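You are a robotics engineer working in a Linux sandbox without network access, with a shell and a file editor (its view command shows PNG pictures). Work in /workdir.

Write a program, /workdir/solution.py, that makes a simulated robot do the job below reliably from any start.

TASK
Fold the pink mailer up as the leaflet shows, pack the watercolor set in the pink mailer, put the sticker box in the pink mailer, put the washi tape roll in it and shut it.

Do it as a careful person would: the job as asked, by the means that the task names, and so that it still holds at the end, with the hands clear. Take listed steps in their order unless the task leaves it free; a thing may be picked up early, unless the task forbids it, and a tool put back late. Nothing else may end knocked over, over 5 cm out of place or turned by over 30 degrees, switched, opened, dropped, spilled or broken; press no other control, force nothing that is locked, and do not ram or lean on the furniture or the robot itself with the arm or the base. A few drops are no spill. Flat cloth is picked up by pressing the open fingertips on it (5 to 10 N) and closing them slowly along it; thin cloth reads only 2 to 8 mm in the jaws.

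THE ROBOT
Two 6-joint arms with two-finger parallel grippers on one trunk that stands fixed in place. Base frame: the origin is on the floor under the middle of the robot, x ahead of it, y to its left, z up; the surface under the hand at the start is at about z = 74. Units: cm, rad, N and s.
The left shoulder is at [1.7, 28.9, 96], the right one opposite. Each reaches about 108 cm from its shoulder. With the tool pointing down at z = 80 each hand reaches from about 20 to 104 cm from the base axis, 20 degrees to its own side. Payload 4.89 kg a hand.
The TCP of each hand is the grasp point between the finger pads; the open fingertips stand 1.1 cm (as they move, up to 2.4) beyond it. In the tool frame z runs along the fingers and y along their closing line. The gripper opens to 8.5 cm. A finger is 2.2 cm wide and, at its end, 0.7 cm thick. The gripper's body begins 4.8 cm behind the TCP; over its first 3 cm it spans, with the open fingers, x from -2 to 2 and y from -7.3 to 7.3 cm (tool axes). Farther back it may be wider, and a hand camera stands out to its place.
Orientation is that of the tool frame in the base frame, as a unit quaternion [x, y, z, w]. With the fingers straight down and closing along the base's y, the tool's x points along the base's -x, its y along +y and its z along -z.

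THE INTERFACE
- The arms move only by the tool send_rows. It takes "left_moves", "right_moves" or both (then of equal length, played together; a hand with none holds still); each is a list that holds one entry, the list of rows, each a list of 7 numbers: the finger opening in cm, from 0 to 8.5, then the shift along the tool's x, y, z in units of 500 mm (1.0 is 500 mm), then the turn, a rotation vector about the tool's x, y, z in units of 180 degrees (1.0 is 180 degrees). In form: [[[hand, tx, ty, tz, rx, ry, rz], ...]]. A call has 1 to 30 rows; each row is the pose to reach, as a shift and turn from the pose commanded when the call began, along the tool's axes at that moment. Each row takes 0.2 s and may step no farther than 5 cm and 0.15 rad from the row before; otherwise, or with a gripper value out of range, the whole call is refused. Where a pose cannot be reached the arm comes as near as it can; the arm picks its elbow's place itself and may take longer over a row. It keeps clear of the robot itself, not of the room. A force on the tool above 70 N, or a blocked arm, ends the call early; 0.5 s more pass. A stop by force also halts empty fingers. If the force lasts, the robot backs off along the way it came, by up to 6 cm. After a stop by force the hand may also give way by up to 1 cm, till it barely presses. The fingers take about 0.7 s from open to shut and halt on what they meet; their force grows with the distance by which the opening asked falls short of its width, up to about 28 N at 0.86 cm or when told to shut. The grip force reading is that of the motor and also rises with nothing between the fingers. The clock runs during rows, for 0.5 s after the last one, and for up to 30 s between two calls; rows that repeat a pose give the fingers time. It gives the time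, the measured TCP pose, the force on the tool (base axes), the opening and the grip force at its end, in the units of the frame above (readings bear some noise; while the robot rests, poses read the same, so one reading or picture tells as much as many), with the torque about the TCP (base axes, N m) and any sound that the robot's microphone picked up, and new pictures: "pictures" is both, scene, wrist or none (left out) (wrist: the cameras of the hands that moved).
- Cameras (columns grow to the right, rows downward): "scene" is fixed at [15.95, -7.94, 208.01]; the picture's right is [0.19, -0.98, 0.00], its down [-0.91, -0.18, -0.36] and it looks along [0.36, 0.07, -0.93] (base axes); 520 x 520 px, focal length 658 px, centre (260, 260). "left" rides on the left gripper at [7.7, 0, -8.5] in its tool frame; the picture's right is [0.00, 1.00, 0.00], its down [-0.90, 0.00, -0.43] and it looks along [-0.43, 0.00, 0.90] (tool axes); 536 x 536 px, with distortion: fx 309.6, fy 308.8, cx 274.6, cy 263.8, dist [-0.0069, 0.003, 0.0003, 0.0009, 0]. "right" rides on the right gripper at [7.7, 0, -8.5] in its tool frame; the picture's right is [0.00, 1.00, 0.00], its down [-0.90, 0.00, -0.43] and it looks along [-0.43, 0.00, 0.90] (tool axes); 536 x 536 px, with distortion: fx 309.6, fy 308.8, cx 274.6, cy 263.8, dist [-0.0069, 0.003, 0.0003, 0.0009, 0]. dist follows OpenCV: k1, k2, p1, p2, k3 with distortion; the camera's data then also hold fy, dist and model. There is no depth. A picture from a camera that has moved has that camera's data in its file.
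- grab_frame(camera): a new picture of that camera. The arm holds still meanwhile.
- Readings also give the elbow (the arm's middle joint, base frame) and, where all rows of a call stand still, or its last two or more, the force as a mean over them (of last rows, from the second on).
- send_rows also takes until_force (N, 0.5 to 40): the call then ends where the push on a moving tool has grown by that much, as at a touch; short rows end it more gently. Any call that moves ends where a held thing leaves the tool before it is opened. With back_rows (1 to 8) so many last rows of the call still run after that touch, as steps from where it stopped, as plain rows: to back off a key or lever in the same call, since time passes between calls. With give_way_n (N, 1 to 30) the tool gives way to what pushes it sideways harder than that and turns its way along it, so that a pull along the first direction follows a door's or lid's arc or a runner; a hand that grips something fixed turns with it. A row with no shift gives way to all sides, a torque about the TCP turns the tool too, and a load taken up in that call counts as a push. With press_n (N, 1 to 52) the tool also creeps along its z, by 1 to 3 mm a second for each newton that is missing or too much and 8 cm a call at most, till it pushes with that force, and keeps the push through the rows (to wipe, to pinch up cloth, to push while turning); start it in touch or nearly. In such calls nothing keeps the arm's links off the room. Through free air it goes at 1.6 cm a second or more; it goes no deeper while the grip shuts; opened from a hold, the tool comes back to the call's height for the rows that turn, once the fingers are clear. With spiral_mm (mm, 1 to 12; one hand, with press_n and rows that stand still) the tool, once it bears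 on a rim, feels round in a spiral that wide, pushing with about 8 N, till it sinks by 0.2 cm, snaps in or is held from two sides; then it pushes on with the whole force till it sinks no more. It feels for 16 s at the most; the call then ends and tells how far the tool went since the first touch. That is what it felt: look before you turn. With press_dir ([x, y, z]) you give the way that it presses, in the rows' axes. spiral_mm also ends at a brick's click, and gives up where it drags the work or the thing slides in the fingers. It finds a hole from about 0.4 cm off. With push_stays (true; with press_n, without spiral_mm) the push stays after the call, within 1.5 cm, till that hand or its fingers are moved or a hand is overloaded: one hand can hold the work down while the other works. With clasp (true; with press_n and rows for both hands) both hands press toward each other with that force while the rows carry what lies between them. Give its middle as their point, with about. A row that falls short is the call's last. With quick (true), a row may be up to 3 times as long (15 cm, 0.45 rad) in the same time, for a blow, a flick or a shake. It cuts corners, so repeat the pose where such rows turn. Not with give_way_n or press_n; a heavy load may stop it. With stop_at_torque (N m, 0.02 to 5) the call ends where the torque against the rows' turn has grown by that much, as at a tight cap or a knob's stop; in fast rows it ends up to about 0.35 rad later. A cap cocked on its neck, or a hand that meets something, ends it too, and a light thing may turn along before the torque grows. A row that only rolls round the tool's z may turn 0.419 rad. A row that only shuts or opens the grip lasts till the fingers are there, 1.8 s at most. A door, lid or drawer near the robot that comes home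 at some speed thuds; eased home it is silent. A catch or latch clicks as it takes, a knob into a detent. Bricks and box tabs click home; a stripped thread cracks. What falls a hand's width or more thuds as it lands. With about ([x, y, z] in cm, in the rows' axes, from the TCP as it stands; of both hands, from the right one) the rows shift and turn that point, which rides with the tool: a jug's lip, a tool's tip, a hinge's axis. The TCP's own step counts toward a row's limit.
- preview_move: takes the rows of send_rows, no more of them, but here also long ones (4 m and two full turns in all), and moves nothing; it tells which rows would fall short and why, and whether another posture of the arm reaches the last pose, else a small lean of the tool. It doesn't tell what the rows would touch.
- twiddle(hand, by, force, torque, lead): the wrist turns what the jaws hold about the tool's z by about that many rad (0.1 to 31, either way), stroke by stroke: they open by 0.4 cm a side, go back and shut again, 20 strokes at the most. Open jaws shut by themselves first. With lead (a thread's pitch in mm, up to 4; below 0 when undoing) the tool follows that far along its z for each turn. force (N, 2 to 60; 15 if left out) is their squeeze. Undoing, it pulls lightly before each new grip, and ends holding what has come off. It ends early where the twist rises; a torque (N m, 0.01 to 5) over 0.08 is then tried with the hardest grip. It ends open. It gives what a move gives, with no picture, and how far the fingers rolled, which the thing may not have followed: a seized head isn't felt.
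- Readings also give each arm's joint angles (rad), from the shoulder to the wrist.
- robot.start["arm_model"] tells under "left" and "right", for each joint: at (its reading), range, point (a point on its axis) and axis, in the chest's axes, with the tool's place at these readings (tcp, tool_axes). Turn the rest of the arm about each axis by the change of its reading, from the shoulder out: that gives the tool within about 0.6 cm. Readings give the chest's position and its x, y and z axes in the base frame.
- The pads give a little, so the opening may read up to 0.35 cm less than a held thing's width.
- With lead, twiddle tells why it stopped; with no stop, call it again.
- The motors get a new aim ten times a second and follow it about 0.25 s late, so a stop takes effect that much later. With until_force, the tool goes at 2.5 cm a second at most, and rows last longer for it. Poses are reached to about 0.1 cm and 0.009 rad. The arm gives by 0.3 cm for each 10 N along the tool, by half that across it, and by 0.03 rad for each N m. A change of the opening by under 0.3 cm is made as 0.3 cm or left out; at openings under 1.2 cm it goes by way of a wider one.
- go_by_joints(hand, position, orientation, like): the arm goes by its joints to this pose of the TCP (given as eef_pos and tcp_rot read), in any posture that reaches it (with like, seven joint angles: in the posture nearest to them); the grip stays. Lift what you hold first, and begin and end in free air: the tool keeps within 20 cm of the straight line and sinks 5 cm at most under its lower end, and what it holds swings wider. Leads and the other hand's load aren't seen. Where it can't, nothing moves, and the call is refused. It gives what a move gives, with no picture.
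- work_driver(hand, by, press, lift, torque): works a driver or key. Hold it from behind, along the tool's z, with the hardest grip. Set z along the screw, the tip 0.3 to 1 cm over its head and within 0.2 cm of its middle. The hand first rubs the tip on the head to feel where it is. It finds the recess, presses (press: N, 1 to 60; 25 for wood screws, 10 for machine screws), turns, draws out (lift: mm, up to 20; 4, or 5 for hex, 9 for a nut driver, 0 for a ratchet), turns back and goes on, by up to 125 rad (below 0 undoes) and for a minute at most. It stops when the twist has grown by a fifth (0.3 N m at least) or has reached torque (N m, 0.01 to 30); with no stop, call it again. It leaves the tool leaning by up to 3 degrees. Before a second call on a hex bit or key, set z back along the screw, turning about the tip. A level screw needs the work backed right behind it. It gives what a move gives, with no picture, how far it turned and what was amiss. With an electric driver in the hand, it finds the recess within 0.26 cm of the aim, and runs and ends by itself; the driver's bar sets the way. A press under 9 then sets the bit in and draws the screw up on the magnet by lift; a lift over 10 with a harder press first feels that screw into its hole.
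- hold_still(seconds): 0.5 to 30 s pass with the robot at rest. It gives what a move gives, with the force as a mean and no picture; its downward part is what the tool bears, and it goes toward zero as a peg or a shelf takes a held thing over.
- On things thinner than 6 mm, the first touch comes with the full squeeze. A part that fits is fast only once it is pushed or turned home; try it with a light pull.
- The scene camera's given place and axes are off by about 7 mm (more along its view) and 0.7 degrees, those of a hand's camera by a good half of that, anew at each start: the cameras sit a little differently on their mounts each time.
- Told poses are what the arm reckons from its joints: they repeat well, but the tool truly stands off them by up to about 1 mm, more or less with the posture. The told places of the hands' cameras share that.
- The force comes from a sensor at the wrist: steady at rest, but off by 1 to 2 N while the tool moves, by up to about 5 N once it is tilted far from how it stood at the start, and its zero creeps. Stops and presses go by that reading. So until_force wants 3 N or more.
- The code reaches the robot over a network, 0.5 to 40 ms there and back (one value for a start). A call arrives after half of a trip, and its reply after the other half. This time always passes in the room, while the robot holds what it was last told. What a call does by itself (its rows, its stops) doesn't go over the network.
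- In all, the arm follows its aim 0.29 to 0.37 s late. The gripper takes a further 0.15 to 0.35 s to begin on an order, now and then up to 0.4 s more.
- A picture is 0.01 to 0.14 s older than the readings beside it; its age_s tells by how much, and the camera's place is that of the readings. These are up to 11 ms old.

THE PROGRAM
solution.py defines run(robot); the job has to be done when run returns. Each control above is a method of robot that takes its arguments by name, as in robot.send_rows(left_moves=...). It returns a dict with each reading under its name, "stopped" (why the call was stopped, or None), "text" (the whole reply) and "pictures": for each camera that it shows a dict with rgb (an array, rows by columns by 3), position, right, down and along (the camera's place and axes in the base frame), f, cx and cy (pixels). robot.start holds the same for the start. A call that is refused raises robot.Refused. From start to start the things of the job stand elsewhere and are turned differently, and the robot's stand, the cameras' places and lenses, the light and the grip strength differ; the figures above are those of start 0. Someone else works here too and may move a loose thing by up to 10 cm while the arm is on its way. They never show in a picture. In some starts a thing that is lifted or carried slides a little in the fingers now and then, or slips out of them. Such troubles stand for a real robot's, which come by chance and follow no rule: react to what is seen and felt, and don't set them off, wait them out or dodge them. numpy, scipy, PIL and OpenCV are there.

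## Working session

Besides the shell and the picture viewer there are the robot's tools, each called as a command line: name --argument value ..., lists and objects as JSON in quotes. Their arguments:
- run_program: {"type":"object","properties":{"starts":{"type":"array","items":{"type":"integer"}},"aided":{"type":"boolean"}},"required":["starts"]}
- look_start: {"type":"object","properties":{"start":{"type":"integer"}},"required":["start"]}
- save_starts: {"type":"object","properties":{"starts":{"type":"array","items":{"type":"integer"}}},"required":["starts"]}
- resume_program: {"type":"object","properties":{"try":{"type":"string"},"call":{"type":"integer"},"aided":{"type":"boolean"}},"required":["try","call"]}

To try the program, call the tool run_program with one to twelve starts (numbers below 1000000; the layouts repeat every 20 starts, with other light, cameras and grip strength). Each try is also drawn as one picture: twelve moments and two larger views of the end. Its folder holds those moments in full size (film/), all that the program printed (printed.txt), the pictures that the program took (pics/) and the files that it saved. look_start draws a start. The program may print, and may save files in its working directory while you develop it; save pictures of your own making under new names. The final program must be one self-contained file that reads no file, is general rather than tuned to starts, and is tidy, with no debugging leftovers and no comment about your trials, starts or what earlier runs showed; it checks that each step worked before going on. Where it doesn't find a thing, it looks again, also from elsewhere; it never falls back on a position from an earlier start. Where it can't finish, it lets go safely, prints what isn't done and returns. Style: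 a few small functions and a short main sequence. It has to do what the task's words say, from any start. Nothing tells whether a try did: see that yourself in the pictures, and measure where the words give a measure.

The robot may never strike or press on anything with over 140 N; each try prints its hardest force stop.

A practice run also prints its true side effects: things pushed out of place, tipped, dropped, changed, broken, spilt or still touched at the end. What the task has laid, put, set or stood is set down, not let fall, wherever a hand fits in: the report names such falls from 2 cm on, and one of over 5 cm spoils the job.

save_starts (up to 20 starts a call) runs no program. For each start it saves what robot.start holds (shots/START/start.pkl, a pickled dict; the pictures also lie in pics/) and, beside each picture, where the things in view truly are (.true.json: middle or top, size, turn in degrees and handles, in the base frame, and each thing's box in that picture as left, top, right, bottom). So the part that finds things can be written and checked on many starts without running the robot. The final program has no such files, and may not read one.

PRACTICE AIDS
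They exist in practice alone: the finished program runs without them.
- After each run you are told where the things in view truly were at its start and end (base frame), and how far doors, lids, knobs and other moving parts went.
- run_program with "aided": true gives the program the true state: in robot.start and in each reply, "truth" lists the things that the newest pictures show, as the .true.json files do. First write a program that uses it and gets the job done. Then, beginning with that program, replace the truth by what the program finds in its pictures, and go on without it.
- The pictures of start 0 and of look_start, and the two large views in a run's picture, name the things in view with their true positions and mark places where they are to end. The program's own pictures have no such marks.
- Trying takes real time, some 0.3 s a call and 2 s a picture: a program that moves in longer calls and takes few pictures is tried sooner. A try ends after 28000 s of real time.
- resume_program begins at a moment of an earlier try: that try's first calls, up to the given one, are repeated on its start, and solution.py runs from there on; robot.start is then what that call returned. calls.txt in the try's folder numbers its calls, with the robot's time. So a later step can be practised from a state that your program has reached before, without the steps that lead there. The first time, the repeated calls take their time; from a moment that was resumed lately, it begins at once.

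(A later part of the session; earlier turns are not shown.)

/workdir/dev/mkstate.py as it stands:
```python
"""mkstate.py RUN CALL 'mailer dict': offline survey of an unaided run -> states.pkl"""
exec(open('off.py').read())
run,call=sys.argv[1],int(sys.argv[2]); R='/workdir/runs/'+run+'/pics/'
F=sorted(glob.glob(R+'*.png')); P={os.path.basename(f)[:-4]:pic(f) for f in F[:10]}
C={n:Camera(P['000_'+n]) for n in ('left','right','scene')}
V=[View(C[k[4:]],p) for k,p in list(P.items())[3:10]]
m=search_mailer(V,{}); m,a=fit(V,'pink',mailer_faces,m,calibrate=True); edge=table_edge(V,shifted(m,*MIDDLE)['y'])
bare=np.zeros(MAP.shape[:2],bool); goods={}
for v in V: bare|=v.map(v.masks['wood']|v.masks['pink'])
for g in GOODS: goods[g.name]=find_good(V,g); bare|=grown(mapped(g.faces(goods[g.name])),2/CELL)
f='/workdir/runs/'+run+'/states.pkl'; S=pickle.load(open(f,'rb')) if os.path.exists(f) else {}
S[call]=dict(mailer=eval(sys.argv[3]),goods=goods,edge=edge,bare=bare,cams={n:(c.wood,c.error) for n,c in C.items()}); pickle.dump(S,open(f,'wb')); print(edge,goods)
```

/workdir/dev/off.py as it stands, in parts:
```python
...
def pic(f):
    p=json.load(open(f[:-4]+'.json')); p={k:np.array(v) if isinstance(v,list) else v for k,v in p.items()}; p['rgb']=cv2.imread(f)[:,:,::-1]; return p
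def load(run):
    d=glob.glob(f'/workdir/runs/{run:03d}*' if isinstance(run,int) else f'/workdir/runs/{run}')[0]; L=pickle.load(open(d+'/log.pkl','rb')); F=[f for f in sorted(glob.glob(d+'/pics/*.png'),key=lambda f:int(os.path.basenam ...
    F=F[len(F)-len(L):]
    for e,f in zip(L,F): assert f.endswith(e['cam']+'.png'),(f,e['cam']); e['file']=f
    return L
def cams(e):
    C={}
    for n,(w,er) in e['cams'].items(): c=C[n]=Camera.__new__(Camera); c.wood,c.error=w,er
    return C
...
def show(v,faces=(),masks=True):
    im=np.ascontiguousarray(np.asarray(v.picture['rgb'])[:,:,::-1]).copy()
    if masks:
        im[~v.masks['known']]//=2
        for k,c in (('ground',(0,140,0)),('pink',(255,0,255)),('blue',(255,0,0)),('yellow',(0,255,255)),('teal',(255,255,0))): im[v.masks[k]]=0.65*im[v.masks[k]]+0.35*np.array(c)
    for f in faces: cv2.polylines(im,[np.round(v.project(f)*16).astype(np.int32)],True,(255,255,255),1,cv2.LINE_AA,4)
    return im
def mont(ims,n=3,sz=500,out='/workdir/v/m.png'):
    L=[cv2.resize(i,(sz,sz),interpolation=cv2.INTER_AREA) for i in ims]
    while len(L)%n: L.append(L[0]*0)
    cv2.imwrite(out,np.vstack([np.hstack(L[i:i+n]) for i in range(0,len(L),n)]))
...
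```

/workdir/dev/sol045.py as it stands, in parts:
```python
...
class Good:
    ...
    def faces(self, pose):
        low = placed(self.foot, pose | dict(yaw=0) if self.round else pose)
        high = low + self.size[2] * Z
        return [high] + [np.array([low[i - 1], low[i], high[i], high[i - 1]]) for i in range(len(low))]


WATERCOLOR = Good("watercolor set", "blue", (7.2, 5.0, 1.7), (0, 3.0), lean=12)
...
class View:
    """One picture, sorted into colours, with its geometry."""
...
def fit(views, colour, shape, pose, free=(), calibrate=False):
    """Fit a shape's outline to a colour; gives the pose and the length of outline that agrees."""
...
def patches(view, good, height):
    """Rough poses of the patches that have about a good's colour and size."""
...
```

View /workdir/v/m.png

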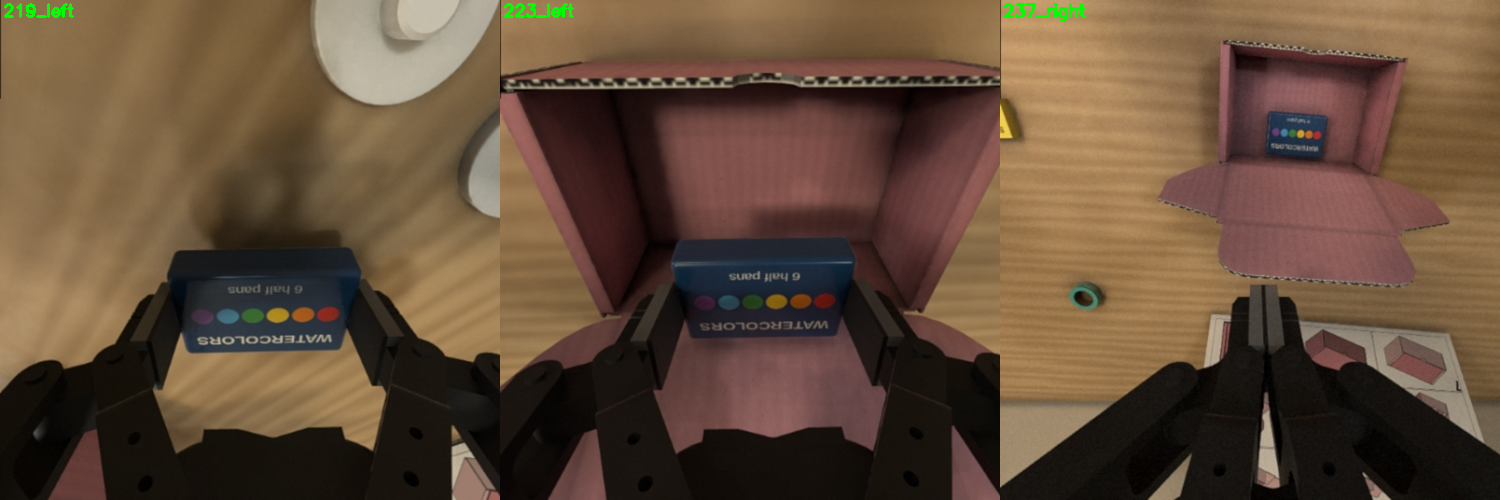

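```bash
cd /workdir/dev; python3 mkstate.py 045_start100 1 '{}' >/dev/null; cat > cl.py <<'E'
exec(open('off.py').read())
S=pickle.load(open('/workdir/runs/045_start100/states.pkl','rb'))[1]; C=cams(S); R='/workdir/runs/045_start100/pics/'
g=WATERCOLOR; ims=[]
for f,z in (('219_left',2.3),('223_left',8)):
    v=View(C['left'],pic(R+f+'.png')); P=list(patches(v,g,z)); 
    for p in P:
        q,a=fit([v],g.colour,g.faces,p); print(f,{k:round(float(x),2) for k,x in q.items()},a,0.3*g.girth)
        q,a=fit([v],g.colour,g.faces,p,['z']); print('  z',{k:round(float(x),2) for k,x in q.items()},a)
    ims.append(show(v,g.faces(q) if P else []))
mont(ims,2,536)
E
python3 cl.py
```

```text
219_left {'x': 58.57, 'y': 28.51, 'z': 2.3, 'yaw': 34.95} 32.800000000000004 7.319999999999999
  z {'x': 58.83, 'y': 28.19, 'z': 1.81, 'yaw': 34.17} 31.200000000000003
219_left {'x': 58.57, 'y': 28.51, 'z': 2.3, 'yaw': 34.91} 32.800000000000004 7.319999999999999
  z {'x': 58.82, 'y': 28.19, 'z': 1.82, 'yaw': 34.25} 32.0
223_left {'x': 57.15, 'y': -0.38, 'z': 8.0, 'yaw': -90.55} 4.0 7.319999999999999
  z {'x': 57.43, 'y': -0.43, 'z': 7.05, 'yaw': -93.85} 25.200000000000003
```

View /workdir/v/m.png

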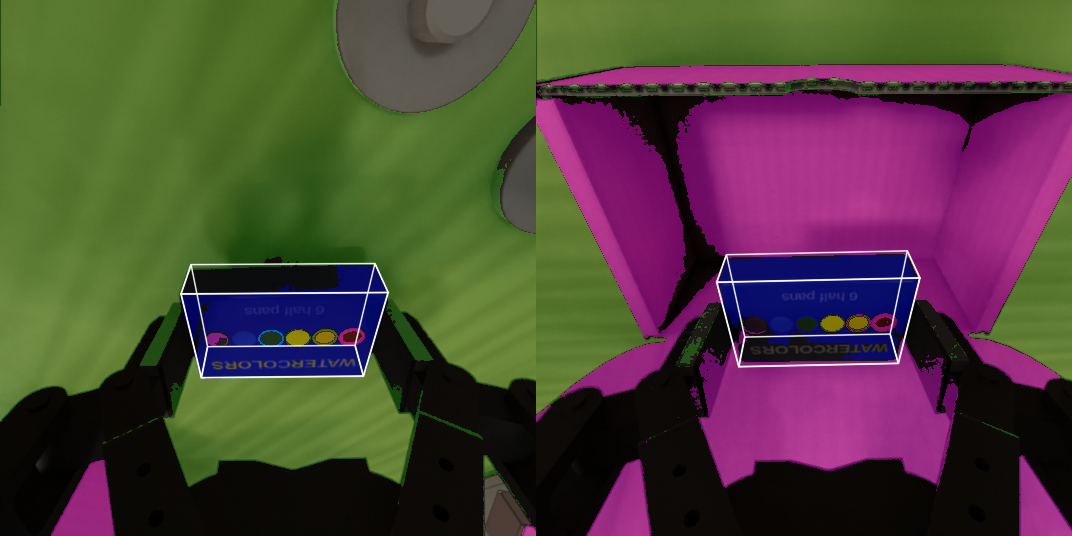

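```bash
cd /workdir; wc -l src/*.py; ls dev
```

```text
  157 src/a_head.py
  243 src/b_see.py
  134 src/c_hands.py
  147 src/d_job.py
  161 src/e_goods.py
   82 src/f_place.py
  184 src/g_fold.py
  111 src/h_shut.py
 1219 total
build.py
chk0.py
cl.py
cs2.py
cstat.py
cv0.py
dry.py
dry2.py
e1.py
e2.py
e3.py
e4.py
e5.py
e6.py
fitbody.py
gcheck.py
kin.py
lay.py
lib0.py
lib1.py
locks.py
mk
mkstate.py
mont.py
off.py
ov.py
rb.py
s0.py
s1.py
s2.py
sol045.py
sub.py
t1.py
t1.txt
t2.py
t2.txt
t3.txt
t4.txt
top.py
tr.py
```

```bash
cd /workdir/src; cat a_head.py b_see.py
```

```text
"""Fold the pink mailer, pack it and shut it.

The flat blank is first slid to the table's front edge, where a finger gets under its panels.
Card springs back, so every crease is bent well past its final angle. The hand cameras are
calibrated on the blank's outline and then find the mailer and the goods anew at every step.

Lengths are in cm, angles in degrees. Moves are written in the frame of the thing worked on:
X to its right, Y to its back, Z up from the table. Side -1 is the left, +1 the right.
"""
import re
from contextlib import suppress

import cv2
import numpy as np
from scipy.optimize import least_squares
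from scipy.spatial.transform import Rotation

TABLE = 74.0                      # height of the table top
FACING = -90.0                    # yaw of a thing whose back points away from the robot
LEFT, RIGHT = -1, 1
HAND = {LEFT: "left", RIGHT: "right"}
TRIES = 3
X, Y, Z = np.eye(3)


class Trouble(Exception):
    """A move or a look did not go as planned."""


# ---------------------------------------------------------------- geometry

def vec(*parts):
    return np.array(parts, float)


def unit(v):
    return v / np.linalg.norm(v, axis=-1, keepdims=True)


def sin(angle):
    return np.sin(np.radians(angle))


def cos(angle):
    return np.cos(np.radians(angle))


def wrap(angle, period=360):
    return (angle + period / 2) % period - period / 2


def heading(angle):
    return vec(cos(angle), sin(angle), 0)


def turn(axis, angle):
    return Rotation.from_rotvec(unit(axis) * np.radians(angle)).as_matrix()


def placed(points, pose):
    """Points of a thing's own frame in the base frame."""
    origin = vec(pose["x"], pose["y"], TABLE + pose.get("z", 0))
    return points @ turn(Z, pose["yaw"]).T + origin


def pointing(along, camera):
    """Tool axes with the fingers along one direction and the camera toward another."""
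    z = unit(along)
    x = unit(camera - z * (camera @ z))
    return np.c_[x, np.cross(z, x), z]


def leaning(toward, angle, camera):
    """Tool axes with the fingers down and the wrist leant over by an angle."""
    return pointing(-cos(angle) * Z - sin(angle) * toward, camera)


def standoff(axes, normal):
    """Where the middle of the shut fingertips is when their corner touches a face."""
    return normal * (1.1 * abs(axes[:, 0] @ normal) + 0.7 * abs(axes[:, 1] @ normal))


DOWN = pointing(-Z, -Y)


# ---------------------------------------------------------------- shapes

def mirrored(half):
    return half + [(-x, y) for x, y in reversed(half)]


def cut_pattern():
    """The blank's panels: name -> (parent, way it lies from its crease, crease, outline)."""
    panels = {
        "base": (None, Y, 0, mirrored([(8.83, -5.65), (8.83, 5.65)])),
        "front": ("base", -Y, 5.65, mirrored([(8.5, -5.65), (8.5, -12.1), (1.1, -12.1), (0.6, -11.2)])),
        "back": ("base", Y, 5.65, mirrored([(8.5, 5.65), (8.5, 12.15)])),
        "lid": ("back", Y, 12.15, mirrored([(7.69, 12.15), (7.69, 23.13)])),
        "flap": ("lid", Y, 23.13, mirrored([(7.2, 23.13), (7.2, 26.65), (6.9, 27.8), (6.05, 28.65),
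                                           (4.9, 28.95)])),
    }
    ear = [(8.5, 5.9), (13.1, 5.9), (13.5, 6.3), (13.5, 10.4), (11.1, 11.75), (8.5, 11.85)]
    sides = {
        "back ear": ("back", 8.5, ear),
        "front ear": ("front", 8.5, [(x, -y) for x, y in ear]),
        "outer": ("base", 8.83, [(8.83, -5.72), (15.33, -5.72), (15.33, 5.72), (8.83, 5.72)]),
        "top": ("outer", 15.33, [(15.33, -5.35), (16.0, -5.35), (16.0, 5.35), (15.33, 5.35)]),
        "inner": ("top", 16.0, [(16.0, -5.35), (22.3, -5.0), (22.3, 5.0), (16.0, 5.35)]),
        "wing": ("lid", 7.69, [(7.69, 12.35), (9, 12.6), (10, 13.2), (11, 14.1), (12, 15.3), (13.1, 17),
                               (13.1, 20.3), (7.69, 22.4)]),
    }
    for side in HAND:
        for name, (parent, crease, outline) in sides.items():
            parent = (parent, side) if parent in sides else parent
            panels[name, side] = (parent, side * X, crease, [(side * x, y) for x, y in outline])
    return panels


PANELS = cut_pattern()


def mailer_faces(pose):
    """The mailer's panels in the base frame; the pose holds its place and its creases' angles."""
    frames, faces = {None: (np.eye(3), 0.15 * Z)}, []
    for name, (parent, way, crease, outline) in PANELS.items():
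        axes, origin = frames[parent]
        bend = turn(np.cross(way, Z), pose.get(name, 0))
        axes, origin = frames[name] = axes @ bend, origin + axes @ (way - bend @ way) * crease
        faces.append(placed(np.pad(outline, ((0, 0), (0, 1))) @ axes.T + origin, pose))
    return faces


class Good:
    """A thing to pack: its colour, size and place, and how the hand keeps clear of the walls there."""

    def __init__(self, name, colour, size, place, lean=0, tilt=0):
        self.name, self.colour, self.size, self.place = name, colour, vec(*size), vec(*place)
        self.lean, self.tilt = lean, tilt     # of the wrist, to the front and to the right
        self.round = size[0] == size[1]
        corners = [heading(a) for a in range(0, 360, 20)] if self.round else \
            [vec(1, 1, 0), vec(-1, 1, 0), vec(-1, -1, 0), vec(1, -1, 0)]
        self.foot = np.array(corners) * self.size / 2
        self.radius = np.linalg.norm(self.foot[0])
        self.girth = np.linalg.norm(self.foot - np.roll(self.foot, 1, 0), axis=1).sum()

    def faces(self, pose):
        low = placed(self.foot, pose | dict(yaw=0) if self.round else pose)
        high = low + self.size[2] * Z
        return [high] + [np.array([low[i - 1], low[i], high[i], high[i - 1]]) for i in range(len(low))]


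WATERCOLOR = Good("watercolor set", "blue", (7.2, 5.0, 1.7), (0, 3.0), lean=12)
STICKERS = Good("sticker box", "yellow", (6.0, 4.4, 1.6), (0.7, -1.85))
WASHI = Good("washi tape roll", "teal", (4.2, 4.2, 1.6), (-3.5, -1.85), tilt=12)
GOODS = (WATERCOLOR, STICKERS, WASHI)


# ---------------------------------------------------------------- pictures

def chroma(picture):
    """Log red/green, log blue/green and log green of every pixel."""
    logs = np.log(cv2.GaussianBlur(np.asarray(picture["rgb"], np.float32), (0, 0), 0.8) + 8)
    return np.dstack([logs[..., 0] - logs[..., 1], logs[..., 2] - logs[..., 1], logs[..., 1]])


def wood_colour(picture):
    """The table's chroma as this camera shows it; all colours are judged against it."""
    pixels = chroma(picture).reshape(-1, 3)
    pixels = pixels[(pixels[:, 0] > 0) & (abs(pixels[:, 1] + 0.4) < 0.2) & (pixels[:, 2] > 4.6)]
    for spread in (0.1, 0.06):
        pixels = pixels[np.linalg.norm((pixels - np.median(pixels, axis=0))[:, :2], axis=1) < spread]
    return np.median(pixels, axis=0)


def sample(image, spots):
    """An image's values at pixel positions; zero outside it."""
    col, row = np.moveaxis(np.round(np.clip(spots, -1, len(image))).astype(int) + 1, -1, 0)
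    return np.pad(image, 1)[row, col]


def grown(mask, radius):
    size = 2 * int(round(radius)) + 1
    return cv2.dilate(mask.astype(np.uint8), cv2.getStructuringElement(cv2.MORPH_ELLIPSE, (size, size))) > 0


def joined(mask, seeds):
    """The parts of a mask that hang together with some seeds."""
    labels = cv2.connectedComponents(mask.astype(np.uint8))[1]
    return np.isin(labels, labels[seeds & mask])


class Camera:
    """What is learnt about one camera: its colour cast and how it sits off its told place."""

    def __init__(self, picture):
        self.wood = wood_colour(picture)
        self.error = np.zeros(6)              # shift in cm and turn in degrees, in its own axes


class View:
    """One picture, sorted into colours, with its geometry."""

    def __init__(self, camera, picture, fingers=()):
        self.camera, self.picture, self.fingers = camera, picture, fingers
        red, blue, self.light = np.moveaxis(chroma(picture) - camera.wood, -1, 0)
        rgb = np.asarray(picture["rgb"])
        glare = rgb[..., 0] > 245
        yellow = (blue + 0.7 * red < -0.24) & (red > -0.33)
        wood = ((abs(red + blue) < 0.1) | glare) & (abs(blue) < 0.15) & (self.light > -0.9) & ~yellow
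        dull = (abs(red + blue - 0.07) < 0.2) & (red > -0.1) & (abs(blue) < 0.22) & (self.light > -1.25)
        pink = (red + blue > 0.3) & (red > 0) & (abs(blue - 0.42) < 0.24) & (self.light > -1.7)
        pink |= glare & (rgb[..., 1] < 240) & (blue > 0.25) & (red + blue > 0.2)
        self.pure = {"yellow": yellow, "blue": (blue - red > 0.8) & (blue > 0.38) & (self.light < -0.25),
                     "teal": (red < -0.33) & (blue > -0.05) & (blue < 0.05 - 0.5 * red)}
        shine = {"yellow": rgb[..., 1] > 240, "blue": (blue - red > 0.5) & (red < -0.15) & (self.light > -1.2),
                 "teal": (red < -0.25) & (abs(blue - 0.15) < 0.15) & (self.light > 0)}
        self.masks = {colour: joined(mask | shine[colour], ~grown(~mask, 1)) for colour, mask in self.pure.items()}
        self.masks |= {"pink": pink, "wood": wood, "ground": wood | dull, "known": wood | dull | pink}

    def frame(self):
        axes = np.array([self.picture[key] for key in ("right", "down", "along")]).T
        shift, twist = self.camera.error[:3], np.radians(self.camera.error[3:])
        return axes @ Rotation.from_rotvec(twist).as_matrix(), self.picture["position"] + axes @ shift

    def project(self, points):
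        axes, origin = self.frame()
        x, y, z = np.moveaxis((points - origin) @ axes, -1, 0)
        x, y = np.clip([x, y] / np.maximum(z, 1), -2, 2)
        pic, r = self.picture, x * x + y * y
        k1, k2, p1, p2, k3 = pic.get("dist", np.zeros(5))
        k = 1 + k1 * r + k2 * r ** 2 + k3 * r ** 3
        x, y = x * k + 2 * p1 * x * y + p2 * (r + 2 * x * x), y * k + 2 * p2 * x * y + p1 * (r + 2 * y * y)
        return np.stack([pic["cx"] + pic["f"] * x, pic["cy"] + pic.get("fy", pic["f"]) * y], -1)

    def scale(self, points):
        """Pixels per cm at these points."""
        axes, origin = self.frame()
        return self.picture["f"] / np.maximum((points - origin) @ axes[:, 2], 1)

    def draw(self, faces):
        drawn = np.zeros(self.light.shape, np.uint8)
        for face in faces:
            cv2.fillPoly(drawn, [np.round(self.project(face) * 16).astype(np.int32)], 1, shift=4)
        return drawn > 0

    def map(self, mask, height=0.0):
        """A mask of this view laid on the table's map."""
        return sample(mask, self.project(MAP + height * Z))


CELL = 0.5                        # the table's map: base-frame points, rows along x
MAP = np.stack(np.meshgrid(np.arange(10, 115, CELL), np.arange(-70, 70, CELL), TABLE, indexing="ij"), -1)[:, :, 0]


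def mapped(faces):
    """The map cells under some faces."""
    drawn = np.zeros(MAP.shape[:2], np.uint8)
    for face in faces:
        cv2.fillPoly(drawn, [np.round((face - MAP[0, 0])[:, 1::-1] / CELL).astype(np.int32)], 1)
    return drawn > 0


def edge_weights(faces):
    """Matrices that make points all along the faces' edges, and the edges' directions, of the corners."""
    corners = np.eye(sum(map(len, faces)))
    points, directions, first = [], [], 0
    for face in faces:
        for i in range(len(face)):
            a, b = corners[first + i], corners[first + (i + 1) % len(face)]
            length = np.linalg.norm(face[i] - face[(i + 1) % len(face)])
            count = int(length / 0.4) + 1
            points += [a + (b - a) * (k + 0.5) / count for k in range(count)]
            directions += [(b - a) / length] * count
        first += len(face)
    return np.array(points), np.array(directions)


def match_outline(view, colour, faces, points, directions, reach):
    """Pair the points on the faces' outline with the nearest border of a colour, across the outline."""
    spots = view.project(points)
    normals = unit(view.project(points + 0.1 * directions) - spots + 1e-9)[:, ::-1] * (1, -1)
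    drawn = view.draw(faces)
    ahead, behind = sample(drawn, spots + 2 * normals), sample(drawn, spots - 2 * normals)
    normals[ahead] *= -1
    scale = view.scale(points)
    steps = np.arange(-60, 61)
    line = spots[:, None] + steps[:, None] * normals[:, None]
    inside, known = sample(view.masks[colour], line), sample(view.masks["known"], line)
    border = inside & np.roll(inside, 2, 1) & ~np.roll(inside, -1, 1) & np.roll(known & ~inside, -6, 1)
    distance = np.where(border, abs(steps + 0.5), np.inf)
    found = np.flatnonzero((ahead != behind) & (distance.min(1) < np.minimum(reach * scale, 50)))
    return found, line[found, distance[found].argmin(1)] + normals[found] / 2, normals[found], scale[found]


def fit(views, colour, shape, pose, free=(), calibrate=False):
    """Fit a shape's outline to a colour; gives the pose and the length of outline that agrees."""
    pose, keys = dict(pose), ["x", "y", "yaw", *free]
    cameras = list({view.camera: None for view in views}) if calibrate else []
    on_edges, along_edges = edge_weights(shape(pose))
    guess = np.r_[[pose.get(key, 0) for key in keys], 0]
    doubt = np.r_[5, 5, [20] * (len(keys) - 2), 0.7, [0.5] * 6 * len(cameras)]
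    values = np.concatenate([guess] + [camera.error for camera in cameras])
    guess = np.r_[guess, np.zeros(6 * len(cameras))]

    def gaps(values):
        pose.update(zip(keys, values))
        for camera, error in zip(cameras, values[len(keys) + 1:].reshape(-1, 6)):
            camera.error = error
        points, bleed = on_edges @ np.vstack(shape(pose)), values[len(keys)]
        return np.concatenate([(np.sum((view.project(points[found]) - spots) * normals, 1) + bleed) / scale
                               for view, (found, spots, normals, scale) in zip(views, matches)])

    for reach in (3.0, 2.0, 1.0, 0.6, 0.4):
        faces = shape(pose)
        corners = np.vstack(faces)
        matches = [match_outline(view, colour, faces, on_edges @ corners, along_edges @ corners, reach)
                   for view in views]
        values = least_squares(lambda v: np.r_[gaps(v), 0.15 * (v - guess) / doubt], values,
                               loss="soft_l1", f_scale=reach / 6, x_scale=doubt, max_nfev=8).x
        agreeing = 0.4 * np.sum(abs(gaps(values)) < 0.2)
    return pose, agreeing


def mismatch(view, pose):
    """The area in which the mailer shows where its model does not, or the ground where it does."""
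    drawn = view.draw(mailer_faces(pose))
    scale = view.scale(placed(np.zeros(3), pose))
    wrong = joined(view.masks["pink"], drawn) & ~grown(drawn, 0.3 * scale)
    wrong |= view.masks["ground"] & ~grown(~drawn, 0.3 * scale)
    return np.sum(grown(~grown(~wrong | view.draw(view.fingers), 1), 1)) / scale ** 2


def fit_mailer(view, pose, creases):
    """Fit the mailer's place and some creases' angles, which may be far from those expected."""
    pose = fit([view], "pink", mailer_faces, pose)[0]
    for crease in creases:
        angles = pose[crease] % 10 + np.arange(-30, 111, 10)
        costs = [mismatch(view, pose | {crease: angle}) + abs(angle - pose[crease]) / 20 for angle in angles]
        pose[crease] = angles[np.argmin(costs)]
    return fit([view], "pink", mailer_faces, pose, creases)


def search_mailer(views, pose, yaws=range(-180, 180, 5)):
    """The mailer's rough place anywhere on the table, given how it is folded."""
    votes = sum(view.map(view.masks["pink"]) * 1.0 - view.map(view.masks["ground"]) for view in views)
    votes = np.pad(np.clip(votes, -1, 1).astype(np.float32), 64)
    middle = MAP[64, 64]
    best, found = -np.inf, None
    for yaw in yaws:
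        faces = mailer_faces(pose | dict(x=middle[0], y=middle[1], yaw=yaw))
        shadows = [middle + (face - middle) * 40 / (40 + TABLE - face[:, 2:]) for face in faces]
        body = mapped(shadows)[:129, :129]
        pattern = (1.5 * body - 0.5 * grown(body, 5)).astype(np.float32)
        scores = cv2.matchTemplate(votes, pattern, cv2.TM_CCORR)
        if scores.max() > best:
            x, y, _ = MAP[np.unravel_index(scores.argmax(), scores.shape)]
            best, found = scores.max(), pose | dict(x=x, y=y, yaw=yaw)
    return found


def patches(view, good, height):
    """Rough poses of the patches that have about a good's colour and size."""
    boxes = set()
    for masks in (view.pure, view.masks):
        mask = grown(view.map(masks[good.colour], height + good.size[2]), 1).astype(np.uint8)
        boxes |= set(map(cv2.minAreaRect, cv2.findContours(mask, cv2.RETR_EXTERNAL, cv2.CHAIN_APPROX_NONE)[0]))
    for (col, row), sides, angle in boxes:
        x, y = MAP[0, 0, :2] + CELL * vec(row, col)
        if np.abs(np.log(CELL * (np.sort(sides)[::-1] + 0.1) / good.size[:2])).max() < 0.45:
            yaw = FACING if good.round else 90 * (sides[0] > sides[1]) - angle
            yield dict(x=x, y=y, z=height, yaw=yaw)


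def find_good(views, good, height=0):
    """A good's pose from the view that shows its outline best, or None."""
    best, found = 0.7 * good.girth, None
    for view in views:
        for guess in patches(view, good, height):
            pose, agreeing = fit([view], good.colour, good.faces, guess)
            if agreeing > best:
                best, found = agreeing, pose | dict(yaw=FACING + wrap(pose["yaw"] - FACING, 180) * (not good.round))
    return found


def table_edge(views, middle):
    """The x of the table's front edge: the sharpest step from dark floor to light wood."""
    xs = np.arange(25, 70, 0.05)
    strip = np.stack(np.meshgrid(xs, middle + np.arange(-30, 30, 0.5), TABLE), -1)[:, :, 0]
    rise = np.zeros(len(xs))
    for view in views:
        spots = view.project(strip)
        light, ground = sample(view.light, spots), sample(view.masks["ground"], spots)
        step = (np.roll(light, -4, 1) - np.roll(light, 4, 1)) * np.roll(ground, -8, 1) * np.roll(ground, 8, 1)
        rise += step.sum(0) * (xs < view.frame()[1][0])
    if rise.max() < 10:
        raise Trouble("the table's edge is not in view")
    peak = (abs(xs - xs[rise.argmax()]) < 0.5) & (rise > rise.max() / 2)
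    return np.average(xs[peak], weights=rise[peak])
```

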